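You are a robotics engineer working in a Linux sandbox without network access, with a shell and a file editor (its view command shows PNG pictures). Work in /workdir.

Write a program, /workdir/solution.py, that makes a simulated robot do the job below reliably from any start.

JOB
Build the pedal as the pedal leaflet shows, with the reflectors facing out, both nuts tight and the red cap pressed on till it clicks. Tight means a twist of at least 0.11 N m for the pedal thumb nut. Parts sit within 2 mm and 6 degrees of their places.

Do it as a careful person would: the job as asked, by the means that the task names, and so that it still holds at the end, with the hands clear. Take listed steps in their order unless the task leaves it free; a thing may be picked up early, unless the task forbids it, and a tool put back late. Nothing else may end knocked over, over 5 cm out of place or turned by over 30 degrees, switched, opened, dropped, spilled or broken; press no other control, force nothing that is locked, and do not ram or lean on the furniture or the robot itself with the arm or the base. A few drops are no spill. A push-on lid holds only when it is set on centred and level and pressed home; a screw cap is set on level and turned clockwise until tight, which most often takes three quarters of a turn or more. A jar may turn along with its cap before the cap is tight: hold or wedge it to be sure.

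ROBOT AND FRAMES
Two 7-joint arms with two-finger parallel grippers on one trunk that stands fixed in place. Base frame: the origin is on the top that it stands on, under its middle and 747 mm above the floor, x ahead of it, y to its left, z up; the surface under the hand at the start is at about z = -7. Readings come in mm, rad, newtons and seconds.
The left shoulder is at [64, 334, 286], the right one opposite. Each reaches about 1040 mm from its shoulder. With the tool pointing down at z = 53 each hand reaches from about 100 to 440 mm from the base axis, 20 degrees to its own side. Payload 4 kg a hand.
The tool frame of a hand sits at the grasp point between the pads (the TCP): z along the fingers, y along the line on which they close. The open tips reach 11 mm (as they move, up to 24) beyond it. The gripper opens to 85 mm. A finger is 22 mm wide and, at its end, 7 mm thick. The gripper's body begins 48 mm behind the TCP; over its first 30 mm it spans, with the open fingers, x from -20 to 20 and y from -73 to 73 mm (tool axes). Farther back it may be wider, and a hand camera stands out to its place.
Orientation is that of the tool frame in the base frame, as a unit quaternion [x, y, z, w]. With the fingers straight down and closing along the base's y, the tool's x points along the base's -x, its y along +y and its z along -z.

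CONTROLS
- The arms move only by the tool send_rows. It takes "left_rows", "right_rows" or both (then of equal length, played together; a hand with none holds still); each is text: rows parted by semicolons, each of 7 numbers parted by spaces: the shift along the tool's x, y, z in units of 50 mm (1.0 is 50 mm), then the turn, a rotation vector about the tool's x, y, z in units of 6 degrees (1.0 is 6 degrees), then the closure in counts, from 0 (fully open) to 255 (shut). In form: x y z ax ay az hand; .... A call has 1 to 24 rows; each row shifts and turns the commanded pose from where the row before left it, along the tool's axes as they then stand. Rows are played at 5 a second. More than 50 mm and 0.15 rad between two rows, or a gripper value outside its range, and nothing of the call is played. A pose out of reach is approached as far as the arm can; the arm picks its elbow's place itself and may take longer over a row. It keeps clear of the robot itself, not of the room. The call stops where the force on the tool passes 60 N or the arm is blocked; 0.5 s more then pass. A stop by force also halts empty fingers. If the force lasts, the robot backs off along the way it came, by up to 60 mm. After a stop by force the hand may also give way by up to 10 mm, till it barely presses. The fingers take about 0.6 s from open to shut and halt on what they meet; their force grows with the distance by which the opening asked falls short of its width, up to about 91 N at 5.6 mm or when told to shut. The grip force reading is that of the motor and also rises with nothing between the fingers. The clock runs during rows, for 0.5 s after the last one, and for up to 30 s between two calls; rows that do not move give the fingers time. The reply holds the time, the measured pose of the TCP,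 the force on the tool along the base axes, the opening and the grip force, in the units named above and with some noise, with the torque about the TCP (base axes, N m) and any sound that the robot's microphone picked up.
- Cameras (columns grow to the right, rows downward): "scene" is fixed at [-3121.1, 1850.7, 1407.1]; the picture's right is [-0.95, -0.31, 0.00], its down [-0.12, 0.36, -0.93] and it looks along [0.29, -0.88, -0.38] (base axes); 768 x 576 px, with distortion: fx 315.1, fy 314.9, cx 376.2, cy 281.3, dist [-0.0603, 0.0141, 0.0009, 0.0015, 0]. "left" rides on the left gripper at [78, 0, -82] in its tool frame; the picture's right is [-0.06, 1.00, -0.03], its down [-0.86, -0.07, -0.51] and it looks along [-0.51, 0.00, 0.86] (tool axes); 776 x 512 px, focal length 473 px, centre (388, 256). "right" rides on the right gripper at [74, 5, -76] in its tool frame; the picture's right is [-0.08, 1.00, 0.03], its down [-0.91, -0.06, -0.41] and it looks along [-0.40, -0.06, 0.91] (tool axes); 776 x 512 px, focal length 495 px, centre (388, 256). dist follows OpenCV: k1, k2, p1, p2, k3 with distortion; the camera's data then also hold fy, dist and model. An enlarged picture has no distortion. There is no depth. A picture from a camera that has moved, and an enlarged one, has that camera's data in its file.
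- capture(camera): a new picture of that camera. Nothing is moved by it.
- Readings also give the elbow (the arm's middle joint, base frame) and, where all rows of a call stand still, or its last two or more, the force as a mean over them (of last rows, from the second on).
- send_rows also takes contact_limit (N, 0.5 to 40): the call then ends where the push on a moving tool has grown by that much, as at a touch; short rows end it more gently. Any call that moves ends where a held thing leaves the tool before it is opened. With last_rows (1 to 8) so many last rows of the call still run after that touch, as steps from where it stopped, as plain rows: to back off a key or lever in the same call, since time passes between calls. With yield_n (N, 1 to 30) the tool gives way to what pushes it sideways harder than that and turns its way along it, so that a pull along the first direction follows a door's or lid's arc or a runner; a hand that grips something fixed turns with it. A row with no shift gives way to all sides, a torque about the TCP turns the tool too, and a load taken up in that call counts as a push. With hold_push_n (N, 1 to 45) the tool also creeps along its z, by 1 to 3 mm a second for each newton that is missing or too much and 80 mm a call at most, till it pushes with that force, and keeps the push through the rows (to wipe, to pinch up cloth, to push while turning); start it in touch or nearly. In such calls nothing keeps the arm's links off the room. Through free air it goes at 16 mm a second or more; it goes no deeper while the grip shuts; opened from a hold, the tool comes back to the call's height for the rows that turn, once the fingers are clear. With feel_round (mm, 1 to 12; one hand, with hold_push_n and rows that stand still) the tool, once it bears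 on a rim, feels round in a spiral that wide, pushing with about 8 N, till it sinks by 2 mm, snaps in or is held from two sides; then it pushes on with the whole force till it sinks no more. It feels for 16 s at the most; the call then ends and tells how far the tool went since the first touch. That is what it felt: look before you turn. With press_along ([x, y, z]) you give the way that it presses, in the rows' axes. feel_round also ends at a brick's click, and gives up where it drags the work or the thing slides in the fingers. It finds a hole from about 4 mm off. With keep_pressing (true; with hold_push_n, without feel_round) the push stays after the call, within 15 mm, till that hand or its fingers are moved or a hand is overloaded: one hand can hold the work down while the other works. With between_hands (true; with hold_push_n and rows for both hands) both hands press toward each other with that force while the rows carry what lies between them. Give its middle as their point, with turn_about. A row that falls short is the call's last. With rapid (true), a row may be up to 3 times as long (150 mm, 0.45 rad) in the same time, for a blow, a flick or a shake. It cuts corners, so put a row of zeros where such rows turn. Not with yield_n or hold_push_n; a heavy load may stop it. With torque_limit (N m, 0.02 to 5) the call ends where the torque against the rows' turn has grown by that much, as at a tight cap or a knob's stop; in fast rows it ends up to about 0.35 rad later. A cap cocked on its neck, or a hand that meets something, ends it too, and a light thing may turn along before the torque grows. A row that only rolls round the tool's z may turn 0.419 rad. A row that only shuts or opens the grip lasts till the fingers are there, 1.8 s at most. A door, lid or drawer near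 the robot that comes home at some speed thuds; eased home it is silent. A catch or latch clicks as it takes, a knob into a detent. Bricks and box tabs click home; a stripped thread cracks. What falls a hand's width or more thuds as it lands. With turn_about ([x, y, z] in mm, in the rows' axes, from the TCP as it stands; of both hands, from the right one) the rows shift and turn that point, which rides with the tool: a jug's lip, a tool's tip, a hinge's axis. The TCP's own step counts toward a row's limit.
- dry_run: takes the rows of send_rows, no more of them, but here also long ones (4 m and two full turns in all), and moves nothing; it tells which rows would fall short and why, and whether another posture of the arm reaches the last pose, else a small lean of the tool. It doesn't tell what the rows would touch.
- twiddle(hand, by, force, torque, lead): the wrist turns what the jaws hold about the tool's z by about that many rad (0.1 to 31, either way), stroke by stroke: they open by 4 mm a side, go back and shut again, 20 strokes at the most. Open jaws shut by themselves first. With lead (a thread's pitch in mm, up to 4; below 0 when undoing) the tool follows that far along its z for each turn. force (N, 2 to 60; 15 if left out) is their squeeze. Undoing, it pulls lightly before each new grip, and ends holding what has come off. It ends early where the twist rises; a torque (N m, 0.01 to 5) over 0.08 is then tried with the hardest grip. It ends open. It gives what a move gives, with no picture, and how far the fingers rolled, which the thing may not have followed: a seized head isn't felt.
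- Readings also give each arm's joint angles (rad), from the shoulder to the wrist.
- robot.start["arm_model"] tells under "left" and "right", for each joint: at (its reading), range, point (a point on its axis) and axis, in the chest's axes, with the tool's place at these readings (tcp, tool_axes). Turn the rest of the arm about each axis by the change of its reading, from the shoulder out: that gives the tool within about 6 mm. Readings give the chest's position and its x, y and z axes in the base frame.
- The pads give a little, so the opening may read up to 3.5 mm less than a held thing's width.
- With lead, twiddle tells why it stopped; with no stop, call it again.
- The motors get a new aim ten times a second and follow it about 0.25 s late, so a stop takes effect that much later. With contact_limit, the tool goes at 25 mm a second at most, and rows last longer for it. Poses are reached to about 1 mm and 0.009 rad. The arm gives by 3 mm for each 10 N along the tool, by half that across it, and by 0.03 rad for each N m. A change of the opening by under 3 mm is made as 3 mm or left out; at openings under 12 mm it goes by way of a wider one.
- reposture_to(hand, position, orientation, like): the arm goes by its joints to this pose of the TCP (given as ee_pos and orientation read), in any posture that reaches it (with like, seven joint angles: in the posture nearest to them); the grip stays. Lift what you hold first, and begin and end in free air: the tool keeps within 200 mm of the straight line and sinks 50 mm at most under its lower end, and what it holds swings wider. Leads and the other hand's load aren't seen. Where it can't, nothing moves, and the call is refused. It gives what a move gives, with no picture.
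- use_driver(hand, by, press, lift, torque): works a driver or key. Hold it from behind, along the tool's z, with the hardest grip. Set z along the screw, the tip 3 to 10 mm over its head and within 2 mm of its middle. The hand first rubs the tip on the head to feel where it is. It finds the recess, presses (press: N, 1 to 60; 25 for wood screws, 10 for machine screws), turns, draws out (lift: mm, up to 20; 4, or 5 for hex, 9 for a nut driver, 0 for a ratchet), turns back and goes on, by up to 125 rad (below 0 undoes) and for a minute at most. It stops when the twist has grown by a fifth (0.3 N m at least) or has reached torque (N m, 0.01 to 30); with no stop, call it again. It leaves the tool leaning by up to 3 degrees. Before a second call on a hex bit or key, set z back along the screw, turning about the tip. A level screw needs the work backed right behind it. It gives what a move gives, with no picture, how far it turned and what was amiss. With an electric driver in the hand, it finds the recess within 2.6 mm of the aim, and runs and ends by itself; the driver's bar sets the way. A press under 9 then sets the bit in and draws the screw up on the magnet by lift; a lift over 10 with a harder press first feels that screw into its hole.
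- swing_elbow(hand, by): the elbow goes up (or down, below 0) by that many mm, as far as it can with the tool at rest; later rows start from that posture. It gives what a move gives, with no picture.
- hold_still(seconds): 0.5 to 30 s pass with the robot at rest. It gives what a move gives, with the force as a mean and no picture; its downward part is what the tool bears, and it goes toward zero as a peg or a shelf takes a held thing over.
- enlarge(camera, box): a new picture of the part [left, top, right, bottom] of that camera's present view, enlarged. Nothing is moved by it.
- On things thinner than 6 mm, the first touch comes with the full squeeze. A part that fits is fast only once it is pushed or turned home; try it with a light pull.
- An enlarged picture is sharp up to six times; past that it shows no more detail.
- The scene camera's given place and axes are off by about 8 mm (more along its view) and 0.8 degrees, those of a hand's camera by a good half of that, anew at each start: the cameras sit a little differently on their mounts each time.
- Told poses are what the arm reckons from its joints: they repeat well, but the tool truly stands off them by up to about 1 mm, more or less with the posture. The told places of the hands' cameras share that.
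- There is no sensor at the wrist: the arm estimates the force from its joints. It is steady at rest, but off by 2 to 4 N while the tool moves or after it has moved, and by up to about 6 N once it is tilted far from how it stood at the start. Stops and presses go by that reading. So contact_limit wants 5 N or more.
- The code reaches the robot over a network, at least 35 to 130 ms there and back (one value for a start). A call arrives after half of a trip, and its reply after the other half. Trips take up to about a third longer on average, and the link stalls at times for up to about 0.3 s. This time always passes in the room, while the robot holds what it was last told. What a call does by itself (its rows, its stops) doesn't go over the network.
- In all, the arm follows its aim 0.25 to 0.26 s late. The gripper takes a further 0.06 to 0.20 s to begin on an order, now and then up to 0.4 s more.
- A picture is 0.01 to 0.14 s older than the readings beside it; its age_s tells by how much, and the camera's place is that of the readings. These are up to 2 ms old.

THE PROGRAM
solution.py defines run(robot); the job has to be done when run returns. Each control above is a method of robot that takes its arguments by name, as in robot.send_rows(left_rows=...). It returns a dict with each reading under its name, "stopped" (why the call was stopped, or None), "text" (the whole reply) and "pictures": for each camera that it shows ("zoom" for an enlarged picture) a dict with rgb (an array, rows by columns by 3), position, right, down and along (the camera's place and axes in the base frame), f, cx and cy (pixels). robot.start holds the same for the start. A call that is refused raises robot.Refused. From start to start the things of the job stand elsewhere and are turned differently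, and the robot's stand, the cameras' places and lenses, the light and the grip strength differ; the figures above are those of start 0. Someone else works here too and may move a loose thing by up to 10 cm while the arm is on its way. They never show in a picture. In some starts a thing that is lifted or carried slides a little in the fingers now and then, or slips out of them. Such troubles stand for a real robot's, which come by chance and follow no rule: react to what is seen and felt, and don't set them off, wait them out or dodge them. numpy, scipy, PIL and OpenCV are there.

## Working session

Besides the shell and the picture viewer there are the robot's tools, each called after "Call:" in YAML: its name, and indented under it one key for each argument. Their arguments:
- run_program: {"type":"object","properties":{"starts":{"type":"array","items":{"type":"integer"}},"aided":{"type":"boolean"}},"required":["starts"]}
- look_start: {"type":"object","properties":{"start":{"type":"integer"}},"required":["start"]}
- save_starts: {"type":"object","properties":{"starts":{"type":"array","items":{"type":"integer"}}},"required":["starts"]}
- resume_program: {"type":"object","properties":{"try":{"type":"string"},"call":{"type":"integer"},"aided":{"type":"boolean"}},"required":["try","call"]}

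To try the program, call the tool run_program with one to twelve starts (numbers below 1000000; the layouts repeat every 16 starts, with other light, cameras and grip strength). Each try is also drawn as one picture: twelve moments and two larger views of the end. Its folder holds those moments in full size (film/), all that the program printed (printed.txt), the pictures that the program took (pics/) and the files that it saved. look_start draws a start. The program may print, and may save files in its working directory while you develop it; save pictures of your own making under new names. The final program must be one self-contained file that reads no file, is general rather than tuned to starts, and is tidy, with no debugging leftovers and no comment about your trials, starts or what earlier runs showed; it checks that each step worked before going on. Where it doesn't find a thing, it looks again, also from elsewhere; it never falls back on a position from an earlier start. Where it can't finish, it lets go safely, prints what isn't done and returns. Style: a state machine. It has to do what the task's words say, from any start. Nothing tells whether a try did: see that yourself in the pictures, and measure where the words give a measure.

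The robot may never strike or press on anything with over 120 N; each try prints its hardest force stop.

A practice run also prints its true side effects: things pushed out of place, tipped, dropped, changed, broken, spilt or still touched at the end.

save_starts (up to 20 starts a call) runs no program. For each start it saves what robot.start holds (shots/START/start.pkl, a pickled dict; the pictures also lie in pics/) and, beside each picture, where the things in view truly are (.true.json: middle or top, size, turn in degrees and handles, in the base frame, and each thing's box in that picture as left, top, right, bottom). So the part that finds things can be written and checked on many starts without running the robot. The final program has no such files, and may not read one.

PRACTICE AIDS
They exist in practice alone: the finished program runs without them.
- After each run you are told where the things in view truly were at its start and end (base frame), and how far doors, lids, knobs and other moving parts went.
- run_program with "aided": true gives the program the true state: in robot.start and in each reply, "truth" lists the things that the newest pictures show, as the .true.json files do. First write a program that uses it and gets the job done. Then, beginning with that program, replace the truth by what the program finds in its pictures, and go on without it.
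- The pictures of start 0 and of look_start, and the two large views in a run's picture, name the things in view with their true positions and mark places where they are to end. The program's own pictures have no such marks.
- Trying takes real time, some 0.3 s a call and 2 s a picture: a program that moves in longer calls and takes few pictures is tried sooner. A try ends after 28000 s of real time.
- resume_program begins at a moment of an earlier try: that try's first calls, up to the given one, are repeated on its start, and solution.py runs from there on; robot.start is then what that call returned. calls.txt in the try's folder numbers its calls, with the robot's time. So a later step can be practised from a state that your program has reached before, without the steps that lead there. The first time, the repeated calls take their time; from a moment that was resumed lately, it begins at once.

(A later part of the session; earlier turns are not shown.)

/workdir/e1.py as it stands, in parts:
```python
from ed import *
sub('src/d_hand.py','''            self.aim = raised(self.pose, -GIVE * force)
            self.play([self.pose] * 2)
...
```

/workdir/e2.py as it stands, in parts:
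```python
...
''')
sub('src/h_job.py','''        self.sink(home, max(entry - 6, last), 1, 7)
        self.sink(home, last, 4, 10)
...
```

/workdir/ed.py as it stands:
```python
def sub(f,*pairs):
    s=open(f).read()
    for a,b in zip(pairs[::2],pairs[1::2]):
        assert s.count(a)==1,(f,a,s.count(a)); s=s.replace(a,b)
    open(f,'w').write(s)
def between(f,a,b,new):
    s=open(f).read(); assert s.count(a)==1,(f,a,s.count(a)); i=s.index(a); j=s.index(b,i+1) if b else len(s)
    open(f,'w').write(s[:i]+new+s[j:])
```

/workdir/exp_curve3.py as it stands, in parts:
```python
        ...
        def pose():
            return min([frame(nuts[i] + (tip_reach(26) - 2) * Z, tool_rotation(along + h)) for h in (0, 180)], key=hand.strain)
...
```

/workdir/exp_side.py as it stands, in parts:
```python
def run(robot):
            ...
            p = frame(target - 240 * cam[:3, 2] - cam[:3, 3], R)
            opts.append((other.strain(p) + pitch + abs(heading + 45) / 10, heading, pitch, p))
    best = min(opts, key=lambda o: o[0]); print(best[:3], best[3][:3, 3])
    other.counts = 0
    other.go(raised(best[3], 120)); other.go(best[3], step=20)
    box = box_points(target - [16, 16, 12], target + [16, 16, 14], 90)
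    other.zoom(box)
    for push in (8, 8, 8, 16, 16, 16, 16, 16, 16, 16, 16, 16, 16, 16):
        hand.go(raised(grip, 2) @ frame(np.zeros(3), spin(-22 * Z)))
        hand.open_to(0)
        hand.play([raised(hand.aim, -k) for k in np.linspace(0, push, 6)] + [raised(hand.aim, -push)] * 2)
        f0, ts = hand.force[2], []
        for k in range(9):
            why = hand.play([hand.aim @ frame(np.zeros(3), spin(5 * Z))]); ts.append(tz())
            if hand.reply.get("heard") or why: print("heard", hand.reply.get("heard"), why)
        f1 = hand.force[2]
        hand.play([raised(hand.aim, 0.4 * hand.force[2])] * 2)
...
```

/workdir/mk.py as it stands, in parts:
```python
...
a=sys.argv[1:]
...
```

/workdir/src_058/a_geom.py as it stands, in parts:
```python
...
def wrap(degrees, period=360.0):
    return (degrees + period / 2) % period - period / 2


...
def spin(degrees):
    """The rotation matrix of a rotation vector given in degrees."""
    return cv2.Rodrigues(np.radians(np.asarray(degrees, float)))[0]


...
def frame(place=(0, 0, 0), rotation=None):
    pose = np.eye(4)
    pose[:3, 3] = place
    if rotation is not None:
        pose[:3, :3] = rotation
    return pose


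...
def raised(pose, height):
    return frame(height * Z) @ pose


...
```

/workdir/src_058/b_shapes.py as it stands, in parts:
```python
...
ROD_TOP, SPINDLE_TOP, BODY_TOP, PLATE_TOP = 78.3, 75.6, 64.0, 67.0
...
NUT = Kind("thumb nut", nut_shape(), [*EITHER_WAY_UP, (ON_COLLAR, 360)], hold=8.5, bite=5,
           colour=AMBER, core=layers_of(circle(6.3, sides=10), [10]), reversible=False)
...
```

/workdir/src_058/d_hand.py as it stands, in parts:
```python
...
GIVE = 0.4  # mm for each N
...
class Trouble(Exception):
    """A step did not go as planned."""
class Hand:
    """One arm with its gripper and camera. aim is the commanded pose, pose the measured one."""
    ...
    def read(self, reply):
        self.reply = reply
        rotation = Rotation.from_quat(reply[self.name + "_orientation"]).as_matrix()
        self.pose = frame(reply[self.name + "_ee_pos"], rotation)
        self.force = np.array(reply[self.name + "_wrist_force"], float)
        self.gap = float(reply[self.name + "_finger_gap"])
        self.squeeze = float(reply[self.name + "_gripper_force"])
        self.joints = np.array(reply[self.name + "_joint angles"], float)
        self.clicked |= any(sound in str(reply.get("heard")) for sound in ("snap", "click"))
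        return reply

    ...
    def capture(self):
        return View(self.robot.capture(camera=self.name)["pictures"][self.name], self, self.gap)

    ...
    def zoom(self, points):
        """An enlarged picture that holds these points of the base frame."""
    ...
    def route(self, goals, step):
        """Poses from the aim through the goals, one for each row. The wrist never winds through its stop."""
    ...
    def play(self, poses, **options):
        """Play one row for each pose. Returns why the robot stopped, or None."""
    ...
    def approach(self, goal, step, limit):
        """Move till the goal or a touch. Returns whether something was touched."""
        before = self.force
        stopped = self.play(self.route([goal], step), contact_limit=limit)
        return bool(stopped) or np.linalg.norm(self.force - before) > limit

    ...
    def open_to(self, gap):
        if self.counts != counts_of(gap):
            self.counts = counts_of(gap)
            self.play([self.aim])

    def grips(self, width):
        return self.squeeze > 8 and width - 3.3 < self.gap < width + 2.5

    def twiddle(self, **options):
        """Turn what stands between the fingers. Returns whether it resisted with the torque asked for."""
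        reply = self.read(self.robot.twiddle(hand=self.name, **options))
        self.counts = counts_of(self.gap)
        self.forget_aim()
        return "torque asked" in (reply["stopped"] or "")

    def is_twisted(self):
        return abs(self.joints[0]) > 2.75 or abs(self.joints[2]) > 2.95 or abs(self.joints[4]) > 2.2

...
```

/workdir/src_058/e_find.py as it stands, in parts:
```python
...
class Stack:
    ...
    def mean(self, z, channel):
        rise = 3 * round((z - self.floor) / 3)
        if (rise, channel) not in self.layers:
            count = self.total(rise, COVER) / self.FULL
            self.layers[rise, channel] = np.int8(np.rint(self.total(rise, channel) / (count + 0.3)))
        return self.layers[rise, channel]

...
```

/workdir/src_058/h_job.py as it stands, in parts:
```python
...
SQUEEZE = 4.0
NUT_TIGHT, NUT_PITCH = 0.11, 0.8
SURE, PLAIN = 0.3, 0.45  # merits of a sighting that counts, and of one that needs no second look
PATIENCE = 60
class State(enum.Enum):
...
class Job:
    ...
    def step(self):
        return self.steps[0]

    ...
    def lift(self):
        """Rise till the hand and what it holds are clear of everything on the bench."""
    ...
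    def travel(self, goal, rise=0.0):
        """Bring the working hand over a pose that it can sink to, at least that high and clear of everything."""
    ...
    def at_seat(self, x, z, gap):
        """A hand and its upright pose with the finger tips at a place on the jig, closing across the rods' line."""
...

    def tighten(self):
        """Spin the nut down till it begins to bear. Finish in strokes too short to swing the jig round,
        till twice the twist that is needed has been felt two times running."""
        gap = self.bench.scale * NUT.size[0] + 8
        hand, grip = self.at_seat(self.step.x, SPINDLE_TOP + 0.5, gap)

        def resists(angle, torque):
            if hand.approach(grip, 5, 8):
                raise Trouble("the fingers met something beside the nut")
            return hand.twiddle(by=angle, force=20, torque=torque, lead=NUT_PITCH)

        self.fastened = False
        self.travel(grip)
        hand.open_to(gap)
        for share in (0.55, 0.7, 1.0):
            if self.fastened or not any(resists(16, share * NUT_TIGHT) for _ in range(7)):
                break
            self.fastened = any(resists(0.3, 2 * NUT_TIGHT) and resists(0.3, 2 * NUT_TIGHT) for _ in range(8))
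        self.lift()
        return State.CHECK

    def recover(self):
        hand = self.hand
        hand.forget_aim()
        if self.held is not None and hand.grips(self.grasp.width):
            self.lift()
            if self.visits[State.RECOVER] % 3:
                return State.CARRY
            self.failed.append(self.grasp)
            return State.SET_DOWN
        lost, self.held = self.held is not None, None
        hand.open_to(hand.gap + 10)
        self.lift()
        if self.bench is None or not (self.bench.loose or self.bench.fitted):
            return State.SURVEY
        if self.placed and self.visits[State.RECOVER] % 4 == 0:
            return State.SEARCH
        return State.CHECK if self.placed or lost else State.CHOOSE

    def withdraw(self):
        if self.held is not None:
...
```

Call:
resume_program:
  try: "055_start7002"
  call: 303
  aided: true

```text
start 7002: the program ran to its end; ended at 956 s after 249 calls; force stops 0; side effects: none; picture: runs/082_start7002/film.png
truly, at the start (base frame, mm): pedal thumb nut middle [438.0, -80.0, -2.0], turned 160.0 degrees; pedal leaflet middle [572.0, -254.0, 114.0], turned -94.0 degrees; cassette leaflet middle [595.0, 245.0, 114.0], turned -90.0 degrees; pedal board middle [280.0, 17.0, 4.0], turned -90.0 degrees; pedal spindle in its jig middle [226.0, 17.0, 62.0], turned -90.0 degrees
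truly, at the end (base frame, mm): pedal barrel middle [227.0, 13.0, 75.0], turned -131.0 degrees; rubber tread block middle [226.0, -17.0, 75.0], turned -92.0 degrees; pedal reflector middle [226.0, -26.0, 74.0], turned 87.0 degrees; rubber tread block middle [228.0, 43.0, 75.0], turned 89.0 degrees; pedal end plate middle [227.0, 12.0, 109.0], turned 88.0 degrees; pedal thumb nut middle [226.0, -15.0, 117.0], turned 137.0 degrees; pedal spindle in its jig middle [227.0, 12.0, 62.0], turned -92.0 degrees; pedal board middle [282.0, 15.0, 4.0], turned -90.0 degrees; pedal leaflet middle [572.0, -254.0, 114.0], turned -94.0 degrees; hub in its jig middle [367.0, 16.0, -165.0], turned -90.0 degrees; cassette board middle [413.0, 16.0, -231.0], turned -90.0 degrees; cassette leaflet middle [595.0, 245.0, 114.0], turned -90.0 degrees
0/-90 [114.0, 128.0] [224.1 -10.3 144.1]
rolled 917 False 915/-90 [112.0, 126.0]
rolled 917 False 1834/-90 [110.0, 124.0]
rolled 118 True 1964/-90 [110.0, 124.0]
(np.float64(-59.59918956189937), -45, -60) [328.17937305 -95.34974095 162.12257254]
push 18>18 twist 0.11 1990/-90
push 16>17 twist 0.08 2009/-92
push 21>18 twist 0.10 2029/-92
push 36>22 twist 0.29 2031/-92
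push 37>37 twist 0.14 2043/-92
push 36>22 twist 0.30 2045/-92
heard None stopped in row 1 (left hand): the held thing left the tool; the commanded pose is now the measured one
push 40>-4 twist -0.03 2049/-92
push 36>23 twist 0.33 2051/-92
push 36>36 twist 0.16 2063/-92
push 35>23 twist 0.31 2064/-92
heard None stopped in row 1 (left hand): the held thing left the tool; the commanded pose is now the measured one
push 36>-3 twist 0.07 2070/-92
heard None stopped in row 1 (left hand): the held thing left the tool; the commanded pose is now the measured one
push 38>-3 twist 0.10 2073/-92
heard None stopped in row 1 (left hand): the held thing left the tool; the commanded pose is now the measured one
push 38>-3 twist 0.14 2073/-92
heard None stopped in row 1 (left hand): the held thing left the tool; the commanded pose is now the measured one
push 40>-3 twist 0.01 2076/-92
```

```bash
cd /workdir && python3 - <<'E'
import cv2,glob,numpy as np
f=sorted(glob.glob('runs/082_start7002/pics/*zoom.png')); print(len(f))
cv2.imwrite('v/a.png',np.vstack([np.hstack([cv2.imread(f[i]) for i in r]) for r in ((0,3),(8,-1))]))
E
```

```text
15
```

View /workdir/v/a.png

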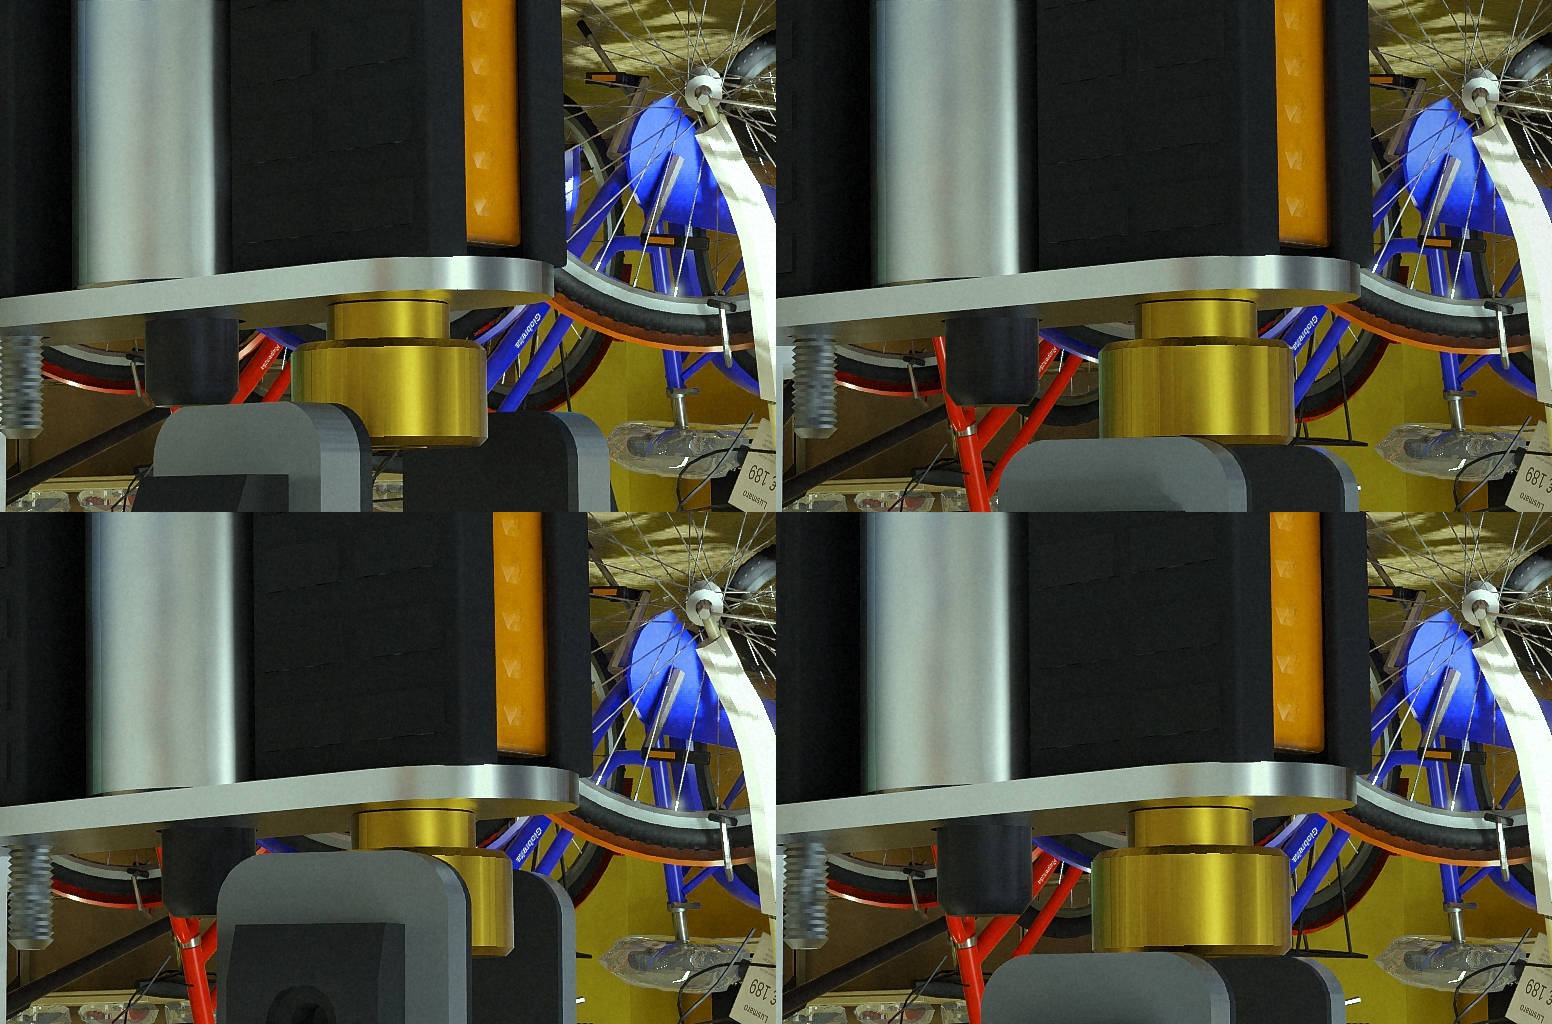

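```bash
cd /workdir && sed -i 's/for push in (8, 8, 8, 16.*/for push in [7] * 12:/; s/hand.go(raised(grip, 2) @ frame(np.zeros(3), spin(-22 \* Z)))/hand.go(grip @ frame(np.zeros(3), spin(-22 * Z))); hand.go(raised(hand.aim, -6))/' exp_side.py && cat src/*.py exp_side.py > solution.py && python3 -m py_compile solution.py
```

```text
(no output)
```

Call:
resume_program:
  try: "055_start7002"
  call: 303
  aided: true

```text
start 7002: the program ran to its end; ended at 927 s after 226 calls; force stops 0; side effects: none; picture: runs/083_start7002/film.png
truly, at the start (base frame, mm): pedal thumb nut middle [438.0, -80.0, -2.0], turned 160.0 degrees; pedal leaflet middle [572.0, -254.0, 114.0], turned -94.0 degrees; cassette leaflet middle [595.0, 245.0, 114.0], turned -90.0 degrees; pedal board middle [280.0, 17.0, 4.0], turned -90.0 degrees; pedal spindle in its jig middle [226.0, 17.0, 62.0], turned -90.0 degrees
truly, at the end (base frame, mm): pedal barrel middle [226.0, 16.0, 75.0], turned -131.0 degrees; rubber tread block middle [225.0, -14.0, 75.0], turned -92.0 degrees; pedal reflector middle [225.0, -23.0, 74.0], turned 88.0 degrees; rubber tread block middle [227.0, 46.0, 75.0], turned 89.0 degrees; pedal end plate middle [226.0, 16.0, 109.0], turned 88.0 degrees; pedal thumb nut middle [225.0, -12.0, 117.0], turned 110.0 degrees; pedal spindle in its jig middle [226.0, 16.0, 62.0], turned -91.0 degrees; pedal board middle [281.0, 16.0, 4.0], turned -90.0 degrees; pedal leaflet middle [572.0, -254.0, 114.0], turned -94.0 degrees; hub in its jig middle [367.0, 16.0, -165.0], turned -90.0 degrees; cassette board middle [413.0, 16.0, -231.0], turned -90.0 degrees; cassette leaflet middle [595.0, 245.0, 114.0], turned -90.0 degrees
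0/-90 [114.0, 128.0] [224.1 -10.3 144.1]
rolled 917 False 916/-90 [112.0, 126.0]
rolled 917 False 1833/-90 [110.0, 124.0]
rolled 118 True 1964/-90 [110.0, 124.0]
(np.float64(-59.597773945029154), -45, -60) [329.17937305 -95.34974095 162.12257254]
push 14>12 twist 0.21 1999/-90
push 15>14 twist 0.39 2025/-90
push 15>11 twist 0.34 2028/-91
push 16>11 twist 0.30 2032/-91
push 14>11 twist 0.25 2036/-91
push 15>10 twist 0.46 2040/-91
push 16>8 twist 0.38 2044/-91
push 15>14 twist 0.23 2052/-91
push 16>9 twist 0.35 2054/-91
push 15>10 twist 0.34 2058/-91
push 15>17 twist 0.22 2102/-91
push 17>9 twist 0.49 2104/-91
```

```bash
cd /workdir && grep -n "^def frame" -A6 src/a_geom.py && python3 - <<'E'
from ed import *
sub('src/d_hand.py','''        self.gap = float(reply[self.name + "_finger_gap"])
''','''        self.twist = float(reply[self.name + "_ft_torque"][2])
        self.gap = float(reply[self.name + "_finger_gap"])
''')
sub('src/d_hand.py','''    def is_twisted(self):
''','''    def roll(self, angle):
        """Roll the upright tool clockwise in short steps. Returns the mean twist, as single readings are rough."""
        twists = []
        for _ in range(10):
            if self.play([self.aim @ frame(0 * Z, spin(angle / 10 * Z))]):
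                raise Trouble(f"the {self.name} wrist was stopped as it rolled")
            twists.append(self.twist)
        return np.mean(twists[1:])

    def wrench(self, width, squeeze, angle, push):
        """Roll back, grip, and turn while bearing down, so that the work can't turn along. Returns the twist met."""
        opening, idle = self.gap, self.roll(-angle)
        self.open_to(width - squeeze)
        if not self.grips(width):
            raise Trouble(f"the fingers closed to {self.gap:.1f} mm, not on what they were to turn")
        unloaded = self.force[2]
        self.play(self.route([raised(self.aim, -GIVE * push)], 2))
        twist = self.roll(angle) - idle
        self.play([raised(self.aim, GIVE * np.clip(self.force[2] - unloaded, 0, push))] * 2)
        self.open_to(opening)
        return twist

    def is_twisted(self):
''')
sub('src/h_job.py','''NUT_TIGHT, NUT_PITCH = 0.11, 0.8
''','''NUT_TIGHT, NUT_PITCH, NUT_STROKE = 0.11, 0.8, 48.0
TWIST_DOUBT = 0.13  # N m by which the twist of a single stroke may be misread
''')
between('src/h_job.py','    def tighten(self):','    def recover(self):','''    def tighten(self):
        """Spin the nut down with the finger tips, which pass over the spindle. Then take its whole head."""
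        width = self.bench.scale * NUT.size[0]
        hand, shallow = self.at_seat(self.step.x, SPINDLE_TOP + 0.5, width + 8)
        deep = raised(shallow, -4.5) @ frame(0 * Z, spin(NUT_STROKE / 2 * Z))
        self.fastened = False
        self.travel(shallow)
        hand.open_to(width + 8)
        for _ in range(3):
            self.spin_down(shallow)
            self.straddle_nut(shallow)
            self.fastened = self.draw_tight(deep, width)
            if self.fastened:
                break
        self.lift()
        return State.CHECK

    def straddle_nut(self, grip):
        if self.hand.approach(grip, 5, 8):
            raise Trouble("the fingers met something beside the nut")

    def spin_down(self, grip):
        for _ in range(7):
            self.straddle_nut(grip)
            if self.hand.twiddle(by=16, force=20, torque=0.06, lead=NUT_PITCH):
                return

    def draw_tight(self, grip, width):
        """Returns whether the last two or more strokes met the needed twist beyond doubt."""
        twists = []
        for squeeze in [SQUEEZE] * 2 + [2 * SQUEEZE] * 5:
            self.straddle_nut(grip)
            twists.append(self.hand.wrench(width, squeeze, NUT_STROKE, push=18))
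            for count in range(2, len(twists) + 1):
                twist = np.mean(twists[-count:])
                if twist > NUT_TIGHT + TWIST_DOUBT / np.sqrt(count):
                    print(f"The {self.step.title} takes {twist:.2f} N m.")
                    return True
            if len(twists) > 2 and np.mean(twists) < NUT_TIGHT / 2:
                break
        return False

''')
E
cat > exp_log.py <<'E'

_wrench = Hand.wrench
def _w(hand, *a, **k):
    def rel():
        t = hand.robot.capture(camera=hand.name).get("truth")
        if not t: return 0, 0
        nut = min([x for x in t if "thumb nut" in x["name"]], key=lambda x: np.linalg.norm(x["centre"] - hand.pose[:3, 3]))
        jig = [x for x in t if "spindle in its jig" in x["name"] or "end plate" in x["name"]][0]
        return jig["yaw"] - nut["yaw"], jig["yaw"]
    a0, j0 = rel(); r = _wrench(hand, *a, **k); a1, j1 = rel()
    print(f"   sq{a[1]:.0f} twist {r:.2f} nut {wrap(a1 - a0):.0f} jig {wrap(j1 - j0):.0f}")
    return r
Hand.wrench = _w
_read = Hand.read
def _r(hand, reply):
    if "crack" in str(reply.get("heard")): print("CRACK")
    return _read(hand, reply)
Hand.read = _r
E
python3 mk.py exp_log.py && awk 'length>120' src/*.py | wc -l; sed -n '/def tighten/,/def recover/p' src/h_job.py | head -8
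```

```text
36:def frame(place=(0, 0, 0), rotation=None):
37-    pose = np.eye(4)
38-    pose[:3, 3] = place
39-    if rotation is not None:
40-        pose[:3, :3] = rotation
41-    return pose
42-
0
    def tighten(self):
        """Spin the nut down with the finger tips, which pass over the spindle. Then take its whole head."""
        width = self.bench.scale * NUT.size[0]
        hand, shallow = self.at_seat(self.step.x, SPINDLE_TOP + 0.5, width + 8)
        deep = raised(shallow, -4.5) @ frame(0 * Z, spin(NUT_STROKE / 2 * Z))
        self.fastened = False
        self.travel(shallow)
        hand.open_to(width + 8)
```

Call:
run_program:
  starts: [8006,8010,8013,8015,8007,8012]
  aided: true

```text
start 8006: the program ran to its end; ended at 1101 s after 595 calls; force stops 0; side effects: none; picture: runs/084_start8006/film.png
truly, at the start (base frame, mm): rubber tread block middle [456.0, 158.0, 25.0], turned -167.0 degrees; pedal reflector middle [333.0, 178.0, 36.0], turned 72.0 degrees; pedal end plate middle [338.0, -238.0, 19.0], turned 76.0 degrees; pedal thumb nut middle [410.0, -213.0, 1.0], turned 60.0 degrees; dust cap middle [326.0, -374.0, 1.0], turned -134.0 degrees; pedal leaflet middle [545.0, -294.0, 133.0], turned -97.0 degrees; cassette leaflet middle [646.0, 187.0, 133.0], turned -97.0 degrees; pedal board middle [308.0, -6.0, 8.0], turned -97.0 degrees; pedal spindle in its jig middle [255.0, 0.0, 64.0], turned -97.0 degrees
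truly, at the end (base frame, mm): pedal barrel middle [257.0, -1.0, 77.0], turned 54.0 degrees; rubber tread block middle [261.0, 28.0, 77.0], turned 83.0 degrees; pedal reflector middle [261.0, 37.0, 76.0], turned 82.0 degrees; rubber tread block middle [253.0, -30.0, 77.0], turned -96.0 degrees; pedal reflector middle [253.0, -38.0, 76.0], turned 84.0 degrees; pedal end plate middle [256.0, -1.0, 109.0], turned 84.0 degrees; pedal thumb nut middle [260.0, 26.0, 117.0], turned -40.0 degrees; pedal thumb nut middle [254.0, -28.0, 117.0], turned 120.0 degrees; dust cap middle [257.0, -1.0, 118.0], turned 55.0 degrees
The lower bearing is home.
The barrel is home.
The upper bearing is home.
The first tread block is home.
The second tread block is home.
The first reflector is home.
The second reflector is home.
The end plate is home.
   sq4 twist 0.12 nut 35 jig -1
   sq4 twist 0.17 nut 7 jig 0
   sq8 twist 0.24 nut 3 jig 0
The first thumb nut takes 0.20 N m.
The first thumb nut is home.
   sq4 twist -0.02 nut 47 jig 1
   sq4 twist 0.06 nut 48 jig 0
   sq8 twist 0.08 nut 47 jig 0
   sq4 twist 0.17 nut 17 jig 0
   sq4 twist 0.17 nut 28 jig 0
   sq8 twist 0.23 nut 4 jig 0
The second thumb nut takes 0.20 N m.
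The second thumb nut is home.
The red cap is home.
The pedal is built.

start 8010: the program ran to its end; ended at 1103 s after 536 calls; force stops 0; side effects: none; picture: runs/084_start8010/film.png
truly, at the start (base frame, mm): pedal thumb nut middle [438.0, -80.0, -2.0], turned 160.0 degrees; pedal leaflet middle [572.0, -254.0, 114.0], turned -94.0 degrees; cassette leaflet middle [595.0, 245.0, 114.0], turned -90.0 degrees; pedal board middle [280.0, 17.0, 4.0], turned -90.0 degrees; pedal spindle in its jig middle [226.0, 17.0, 62.0], turned -90.0 degrees
truly, at the end (base frame, mm): pedal barrel middle [224.0, 18.0, 75.0], turned -136.0 degrees; rubber tread block middle [227.0, 48.0, 75.0], turned 85.0 degrees; pedal reflector middle [222.0, -21.0, 74.0], turned 86.0 degrees; rubber tread block middle [222.0, -12.0, 75.0], turned -95.0 degrees; pedal end plate middle [224.0, 17.0, 109.0], turned 86.0 degrees; pedal thumb nut middle [226.0, 45.0, 117.0], turned -66.0 degrees; pedal thumb nut middle [222.0, -10.0, 117.0], turned 176.0 degrees; dust cap middle [224.0, 18.0, 118.0], turned 56.0 degrees
The lower bearing is home.
The barrel is home.
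The upper bearing is home.
The first tread block is home.
The second tread block is home.
The first reflector is home.
The second reflector is home.
The end plate is home.
   sq4 twist 0.14 nut 27 jig 0
   sq4 twist 0.26 nut 13 jig -1
   sq8 twist 0.38 nut 27 jig 0
The first thumb nut takes 0.32 N m.
The first thumb nut is home.
   sq4 twist 0.07 nut 42 jig 1
   sq4 twist -0.17 nut 47 jig 0
   sq8 twist 0.70 nut 15 jig -4
The second thumb nut takes 0.27 N m.
The second thumb nut is home.
The red cap is home.
The pedal is built.

start 8013: the program ran to its end; ended at 1706 s after 1296 calls; force stops 0; side effects: none; picture: runs/084_start8013/film.png
truly, at the start (base frame, mm): rubber tread block middle [294.0, 211.0, 36.0], turned -178.0 degrees; dust cap middle [331.0, -388.0, 1.0], turned 174.0 degrees; pedal leaflet middle [583.0, -236.0, 119.0], turned -92.0 degrees; bicycle bell middle [758.0, -18.0, 41.0], turned -41.0 degrees; cassette leaflet middle [569.0, 214.0, 119.0], turned -87.0 degrees; bicycle bell middle [758.0, 62.0, 41.0], turned -58.0 degrees; bicycle bell lever middle [775.0, 36.0, 42.0], turned to -0.0 degrees (shut 0.0, open 35.0); pedal board middle [266.0, -29.0, 7.0], turned -87.0 degrees; bicycle bell middle [890.0, -3.0, 41.0], turned -28.0 degrees; pedal spindle in its jig middle [213.0, -32.0, 63.0], turned -87.0 degrees; bicycle bell middle [891.0, 113.0, 41.0], turned 16.0 degrees
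truly, at the end (base frame, mm): pedal barrel middle [215.0, -34.0, 76.0], turned -19.0 degrees; rubber tread block middle [216.0, -63.0, 76.0], turned -89.0 degrees; pedal reflector middle [214.0, 4.0, 75.0], turned 91.0 degrees; rubber tread block middle [214.0, -5.0, 76.0], turned 91.0 degrees; pedal end plate middle [215.0, -35.0, 108.0], turned -89.0 degrees; pedal thumb nut middle [214.0, -7.0, 117.0], turned 85.0 degrees; pedal thumb nut middle [215.0, -62.0, 117.0], turned 76.0 degrees; dust cap middle [215.0, -34.0, 117.0], turned 176.0 degrees
truly, parts that move: bicycle bell lever turns from 0 (shut) to 35 (open) degrees: -0 at the start, -0 to -0 on the way, -0 at the end
The lower bearing is home.
The barrel is home.
The upper bearing is home.
The first tread block is home.
The second tread block is home.
The first reflector is home.
The second reflector is home.
The end plate is home.
   sq4 twist 0.22 nut 21 jig 0
   sq4 twist 0.06 nut 20 jig 0
   sq8 twist 0.16 nut 1 jig 0
   sq8 twist 0.18 nut 2 jig 0
   sq8 twist 0.16 nut 2 jig 0
   sq8 twist 0.14 nut 28 jig 0
   sq8 twist 0.18 nut 2 jig 0
   sq4 twist 0.00 nut 57 jig 0
   sq4 twist 0.17 nut 1 jig 0
   sq8 twist -0.00 nut 45 jig 0
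   sq8 twist 0.10 nut 0 jig 0
   sq8 twist 0.19 nut 0 jig 0
   sq8 twist 0.05 nut 45 jig 0
   sq8 twist 0.18 nut 0 jig 0
   sq4 twist 0.13 nut 0 jig 0
   sq4 twist 0.12 nut 0 jig 0
   sq8 twist 0.12 nut 0 jig 0
   sq8 twist 0.15 nut 16 jig 0
   sq8 twist 0.16 nut 1 jig 0
   sq8 twist 0.19 nut 0 jig 0
   sq8 twist 0.28 nut 0 jig 0
The first thumb nut takes 0.24 N m.
The first thumb nut is home.
   sq4 twist -0.02 nut 25 jig 0
   sq4 twist 0.07 nut 40 jig -1
   sq8 twist 0.16 nut 19 jig 0
   sq8 twist 0.14 nut 16 jig 0
   sq8 twist 0.14 nut 8 jig 0
   sq8 twist 0.13 nut 2 jig 0
   sq8 twist 0.16 nut 5 jig 0
   sq4 twist 0.14 nut 1 jig 0
   sq4 twist 0.18 nut 0 jig 0
   sq8 twist 0.16 nut 1 jig 0
   sq8 twist 0.17 nut 0 jig 0
   sq8 twist 0.25 nut 1 jig 0
The second thumb nut takes 0.21 N m.
The second thumb nut is home.
pick: the fingers met something on their way to the red cap
The red cap is home.
The pedal is built.

start 8015: the program ran to its end; ended at 1453 s after 829 calls; force stops 0; side effects: none; picture: runs/084_start8015/film.png
truly, at the start (base frame, mm): rubber tread block middle [362.0, -40.0, 41.0], turned 91.0 degrees; pedal reflector middle [304.0, 30.0, 40.0], turned 96.0 degrees; pedal end plate middle [317.0, -437.0, 23.0], turned -65.0 degrees; pedal thumb nut middle [377.0, -426.0, 6.0], turned 156.0 degrees; pedal leaflet middle [532.0, -517.0, 136.0], turned -94.0 degrees; cassette leaflet middle [581.0, 4.0, 136.0], turned -91.0 degrees; pedal board middle [264.0, -221.0, 12.0], turned -91.0 degrees; pedal spindle in its jig middle [211.0, -220.0, 67.0], turned -91.0 degrees
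truly, at the end (base frame, mm): pedal barrel middle [215.0, -219.0, 80.0], turned 23.0 degrees; rubber tread block middle [217.0, -191.0, 80.0], turned 86.0 degrees; pedal reflector middle [213.0, -257.0, 79.0], turned 90.0 degrees; rubber tread block middle [214.0, -248.0, 80.0], turned -90.0 degrees; pedal reflector middle [217.0, -182.0, 79.0], turned 86.0 degrees; pedal end plate middle [215.0, -219.0, 112.0], turned 88.0 degrees; pedal thumb nut middle [216.0, -193.0, 120.0], turned -70.0 degrees; pedal thumb nut middle [214.0, -246.0, 120.0], turned 136.0 degrees; dust cap middle [215.0, -219.0, 120.0], turned 120.0 degrees
pick: the left arm fell short of its aim
The lower bearing is home.
The barrel is home.
The upper bearing is home.
The first tread block is home.
The second tread block is home.
The first reflector is home.
carry: the left arm was stopped on its way: stopped in row 7 (left hand): the held thing left the tool; the commanded pose is now the measured one
check: the second reflector is not on the jig
pick: the fingers closed to 6.7 mm, not on the reflector
check: the second reflector stands 2.1 mm high
The second reflector is home.
check: the end plate stands 1.6 mm high
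The end plate is home.
   sq4 twist 0.03 nut 45 jig 0
   sq4 twist 0.05 nut 40 jig 0
   sq8 twist 0.13 nut 45 jig 0
   sq8 twist 0.28 nut 37 jig 0
The first thumb nut takes 0.20 N m.
The first thumb nut is home.
   sq4 twist 0.00 nut 43 jig 0
   sq4 twist 0.12 nut 31 jig 0
   sq8 twist 0.09 nut 47 jig 1
   sq8 twist 0.19 nut 25 jig 0
   sq8 twist 0.14 nut 13 jig 0
   sq8 twist 0.34 nut 27 jig -1
The second thumb nut takes 0.24 N m.
The second thumb nut is home.
The red cap is home.
The pedal is built.

start 8007: the program ran to its end; ended at 1055 s after 556 calls; force stops 0; side effects: none; picture: runs/084_start8007/film.png
truly, at the start (base frame, mm): pedal barrel middle [235.0, -81.0, 39.0], turned -139.0 degrees; rubber tread block middle [277.0, 414.0, 39.0], turned -136.0 degrees; pedal reflector middle [324.0, 465.0, 38.0], turned 87.0 degrees; rubber tread block middle [208.0, 386.0, 39.0], turned 40.0 degrees; pedal reflector middle [309.0, 404.0, 38.0], turned 69.0 degrees; pedal end plate middle [339.0, -17.0, 22.0], turned 96.0 degrees; pedal leaflet middle [535.0, -153.0, 125.0], turned -101.0 degrees; cassette leaflet middle [612.0, 417.0, 125.0], turned -93.0 degrees; pedal board middle [287.0, 203.0, 11.0], turned -93.0 degrees; pedal spindle in its jig middle [235.0, 205.0, 65.0], turned -93.0 degrees; bicycle bell middle [828.0, 153.0, 47.0], turned 3.0 degrees
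truly, at the end (base frame, mm): pedal bearing middle [235.0, 209.0, 104.0], turned 104.0 degrees; pedal bearing middle [236.0, 209.0, 51.0], turned 99.0 degrees; pedal barrel middle [236.0, 209.0, 78.0], turned -113.0 degrees; rubber tread block middle [237.0, 237.0, 78.0], turned 87.0 degrees; pedal reflector middle [237.0, 245.0, 77.0], turned -93.0 degrees; rubber tread block middle [234.0, 180.0, 78.0], turned -93.0 degrees; pedal end plate middle [235.0, 208.0, 109.0], turned 87.0 degrees; pedal thumb nut middle [234.0, 182.0, 117.0], turned 100.0 degrees; pedal thumb nut middle [237.0, 235.0, 117.0], turned 15.0 degrees; dust cap middle [236.0, 209.0, 118.0], turned -57.0 degrees
The lower bearing is home.
The barrel is home.
The upper bearing is home.
The first tread block is home.
The second tread block is home.
The first reflector is home.
The second reflector is home.
The end plate is home.
   sq4 twist 0.05 nut 28 jig 0
   sq4 twist 0.29 nut 20 jig 0
   sq8 twist 0.38 nut 15 jig 0
The first thumb nut takes 0.33 N m.
The first thumb nut is home.
   sq4 twist 0.04 nut 38 jig 0
   sq4 twist 0.16 nut 3 jig 0
   sq8 twist 0.07 nut 49 jig 0
   sq8 twist 0.07 nut 46 jig 0
   sq8 twist 0.39 nut 29 jig 0
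The second thumb nut takes 0.23 N m.
The second thumb nut is home.
The red cap is home.
The pedal is built.

start 8012: the program ran to its end; ended at 1248 s after 680 calls; force stops 0; side effects: none; picture: runs/084_start8012/film.png
truly, at the start (base frame, mm): rubber tread block middle [153.0, 151.0, 40.0], turned 91.0 degrees; rubber tread block middle [99.0, 25.0, 28.0], turned 100.0 degrees; pedal leaflet middle [501.0, -310.0, 125.0], turned -90.0 degrees; cassette leaflet middle [565.0, 156.0, 125.0], turned -92.0 degrees; pedal board middle [241.0, -61.0, 11.0], turned -92.0 degrees; pedal spindle in its jig middle [188.0, -58.0, 66.0], turned -92.0 degrees; bicycle bell middle [774.0, -89.0, 46.0], turned 30.0 degrees
truly, at the end (base frame, mm): pedal barrel middle [189.0, -59.0, 79.0], turned -56.0 degrees; rubber tread block middle [188.0, -88.0, 79.0], turned -91.0 degrees; rubber tread block middle [191.0, -30.0, 79.0], turned 87.0 degrees; pedal reflector middle [188.0, -97.0, 78.0], turned -93.0 degrees; pedal end plate middle [189.0, -59.0, 112.0], turned -93.0 degrees; pedal thumb nut middle [191.0, -32.0, 120.0], turned 138.0 degrees; pedal thumb nut middle [188.0, -86.0, 120.0], turned -61.0 degrees; dust cap middle [189.0, -59.0, 121.0], turned 45.0 degrees
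The lower bearing is home.
The barrel is home.
The upper bearing is home.
The first tread block is home.
set_down: the right arm was stopped on its way: stopped in row 9 (right hand): the held thing left the tool; the commanded pose is now the measured one
check: the second tread block is not on the jig
The second tread block is home.
The first reflector is home.
The second reflector is home.
The end plate is home.
   sq4 twist 0.15 nut 57 jig 0
   sq4 twist 0.18 nut 45 jig 0
   sq8 twist 0.11 nut 45 jig 0
   sq8 twist 0.26 nut 13 jig 0
   sq8 twist 0.34 nut 0 jig 0
The first thumb nut takes 0.30 N m.
The first thumb nut is home.
   sq4 twist 0.08 nut 33 jig 0
   sq4 twist 0.25 nut 34 jig 0
   sq8 twist 0.11 nut 12 jig 0
   sq8 twist 0.15 nut 10 jig 0
   sq8 twist 0.27 nut 30 jig 1
The second thumb nut takes 0.21 N m.
The second thumb nut is home.
The red cap is home.
The pedal is built.
```

```bash
cd /workdir && cat > t_side.py <<'E'
import cv2,glob,numpy as np,sys
def shift(a,b,box):
    x0,y0,x1,y1=box; t=a[y0:y1,x0:x1]; X0,Y0=max(x0-12,0),y0-14
    r=cv2.matchTemplate(b[Y0:y1+14,X0:x1+45],t,cv2.TM_CCOEFF_NORMED); j,i=np.unravel_index(r.argmax(),r.shape)
    j=min(max(j,1),r.shape[0]-2); c=r[j-1:j+2,i]; return Y0+j+0.5*(c[0]-c[2])/(c[0]-2*c[1]+c[2])-y0, r.max()
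for run in ('082','083'):
    f=sorted(glob.glob(f'runs/{run}_start7002/pics/*zoom.png'))
    ims=[cv2.GaussianBlur(cv2.imread(x).astype(np.float32),(0,0),1) for x in f]
    if run=='082': ref=ims[0]
    for im in ims:
        s={k:shift(ref,im,b) for k,b in dict(head=(425,326,478,356),foot=(335,290,440,312),plate=(330,248,520,280),spindle=(160,300,230,335),rod=(4,345,42,440)).items()}
        print(run,' '.join(f'{k} {v[0]-s["foot"][0]:5.2f}({v[1]:.2f})' for k,v in s.items()),'foot %.2f'%s['foot'][0])
E
python3 t_side.py
```

```text
082 head  0.01(1.00) foot  0.00(1.00) plate  0.01(1.00) spindle -0.00(1.00) rod  0.02(1.00) foot -0.01
082 head  0.41(0.98) foot  0.00(0.98) plate -0.12(1.00) spindle -0.22(1.00) rod  0.84(0.76) foot -0.71
082 head  0.60(0.64) foot  0.00(0.97) plate  0.02(0.99) spindle -0.34(1.00) rod  0.36(0.59) foot -0.62
082 head  0.85(0.64) foot  0.00(0.98) plate -0.02(1.00) spindle -0.30(1.00) rod  0.41(0.64) foot -0.77
082 head -0.94(0.69) foot  0.00(0.97) plate -0.18(0.99) spindle -0.59(1.00) rod  0.87(0.44) foot -1.40
082 head -0.38(0.75) foot  0.00(0.99) plate -0.15(1.00) spindle  0.01(1.00) rod  1.23(0.58) foot -2.12
082 head -0.65(0.70) foot  0.00(0.97) plate -0.31(1.00) spindle -0.60(0.99) rod  1.45(0.58) foot -2.41
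082 head -0.35(0.75) foot  0.00(0.97) plate -0.32(1.00) spindle -0.31(1.00) rod  1.73(0.56) foot -2.69
082 head -0.35(0.75) foot  0.00(0.98) plate -0.44(0.99) spindle  0.09(0.99) rod  1.84(0.53) foot -3.13
082 head -0.15(0.77) foot  0.00(0.98) plate -0.60(0.99) spindle -0.23(1.00) rod  2.17(0.57) foot -3.75
082 head  0.03(0.79) foot  0.00(0.98) plate -0.71(1.00) spindle  0.14(1.00) rod  2.44(0.59) foot -4.19
082 head  0.13(0.81) foot  0.00(0.99) plate -0.88(1.00) spindle  0.01(1.00) rod  2.86(0.60) foot -5.07
082 head  0.14(0.81) foot  0.00(0.98) plate -0.86(1.00) spindle  0.06(1.00) rod  2.91(0.52) foot -5.16
082 head  0.17(0.80) foot  0.00(0.97) plate -0.89(1.00) spindle  0.21(1.00) rod  3.14(0.54) foot -5.32
082 head  0.27(0.78) foot  0.00(0.96) plate -0.94(0.99) spindle -0.34(1.00) rod  3.41(0.50) foot -5.59
083 head -0.49(0.98) foot  0.00(0.99) plate  0.07(1.00) spindle  0.14(1.00) rod -0.03(0.60) foot 1.77
083 head -1.16(0.80) foot  0.00(0.97) plate  0.08(1.00) spindle  0.77(0.99) rod  0.87(0.52) foot 0.20
083 head -1.41(0.69) foot  0.00(0.70) plate  0.71(1.00) spindle  3.14(0.96) rod  1.44(0.54) foot -0.47
083 head -8.91(0.55) foot  0.00(0.97) plate  0.13(1.00) spindle  0.06(0.99) rod  1.06(0.47) foot -0.06
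083 head -6.81(0.63) foot  0.00(0.74) plate  0.58(1.00) spindle  2.62(0.97) rod  1.58(0.64) foot -0.79
083 head -0.18(0.90) foot  0.00(0.89) plate  0.24(1.00) spindle  2.23(0.96) rod  1.34(0.68) foot -0.48
083 head -1.26(0.72) foot  0.00(0.47) plate  0.67(1.00) spindle  2.96(0.95) rod  1.45(0.52) foot -0.83
083 head -0.11(0.87) foot  0.00(0.75) plate  0.81(1.00) spindle  3.20(0.95) rod  1.45(0.66) foot -1.03
083 head -0.97(0.79) foot  0.00(0.95) plate  0.20(0.99) spindle  1.70(0.98) rod  1.21(0.57) foot -0.73
083 head -7.38(0.55) foot  0.00(0.94) plate  0.18(1.00) spindle  0.83(0.99) rod  1.24(0.55) foot -0.79
083 head  0.13(0.65) foot  0.00(0.47) plate  0.57(1.00) spindle  3.07(0.97) rod  1.92(0.46) foot -1.26
083 head -0.56(0.88) foot  0.00(0.99) plate  0.02(1.00) spindle  0.01(0.99) rod  1.26(0.61) foot -1.07
083 head -1.20(0.81) foot  0.00(0.96) plate  0.04(1.00) spindle  1.17(0.99) rod  1.33(0.60) foot -1.16
```

```bash
cd /workdir && python3 - <<'E'
from ed import *
sub('src/d_hand.py','''        opening, idle = self.gap, self.roll(-angle)
''','''        idle = self.roll(-angle)
''')
sub('src/d_hand.py','''        self.open_to(opening)
        return twist
''','''        self.open_to(width + 8)
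        return twist
''')
sub('src/d_hand.py','frame(0 * Z, spin(angle / 10 * Z))','frame(rotation=spin(angle / 10 * Z))')
sub('src/h_job.py','''TWIST_DOUBT = 0.13  # N m by which the twist of a single stroke may be misread
''','''# Twist asked beyond tight, stroke by stroke: ample at first, less where smooth pads can't give that much.
TWIST_MARGINS = np.maximum(0.16 - 0.02 * np.arange(30), 0.02)
''')
between('src/h_job.py','    def tighten(self):','    def recover(self):','''    def tighten(self):
        """The nut counts as tight when two strokes running have met more than the twist that is needed."""
        width = self.bench.scale * NUT.size[0]
        hand, grip = self.at_seat(self.step.x, SPINDLE_TOP + 0.5, width + 8)
        self.fastened = False
        self.travel(grip)
        hand.open_to(width + 8)
        for margin, twists in zip(TWIST_MARGINS, itertools.pairwise(self.strokes(grip, width))):
            if min(twists) > NUT_TIGHT + margin:
                print(f"The {self.step.title} takes {twists[0]:.2f} and {twists[1]:.2f} N m.")
                self.fastened = True
                break
        self.lift()
        return State.CHECK

    def strokes(self, shallow, width):
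        """Yield the twists of strokes on the nut's whole head. A nut that runs freely is spun down first."""
        deep = raised(shallow, -4.5) @ frame(rotation=spin(NUT_STROKE / 2 * Z))
        squeeze = 3.0
        for _ in range(3):
            self.spin_down(shallow)
            twists = []
            while len(twists) < 3 or np.mean(twists[-3:]) > NUT_TIGHT / 3:
                self.straddle_nut(deep)
                twists.append(self.hand.wrench(width, squeeze, NUT_STROKE, push=18))
                yield twists[-1]
                if twists[-1] < NUT_TIGHT + TWIST_MARGINS[0]:
                    squeeze = min(squeeze + 0.6, 8.0)

    def spin_down(self, grip):
        """Spin the nut till it bears, with the finger tips just high enough to pass over the spindle."""
        self.straddle_nut(grip)
        for _ in range(7):
            bears = self.hand.twiddle(by=16, force=20, torque=0.06, lead=NUT_PITCH)
            self.straddle_nut(grip)
            if bears:
                return

    def straddle_nut(self, grip):
        if self.hand.approach(grip, 5, 8):
            raise Trouble("the fingers met something beside the nut")

''')
E
sed -i 's/print(f"   sq.*/print(f"[{a[1]:.1f}: {r:.2f} {wrap(a1 - a0):.0f}\/{wrap(j1 - j0):.0f}]", end=" ")/' exp_log.py
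cat >> exp_log.py <<'E'
_print = print
def print(*a, **k):
    if not (a and str(a[0]).endswith("is home.")): _print(*a, **k)
E
python3 mk.py exp_log.py && awk 'length>120' src/*.py | wc -l
```

```text
0
```

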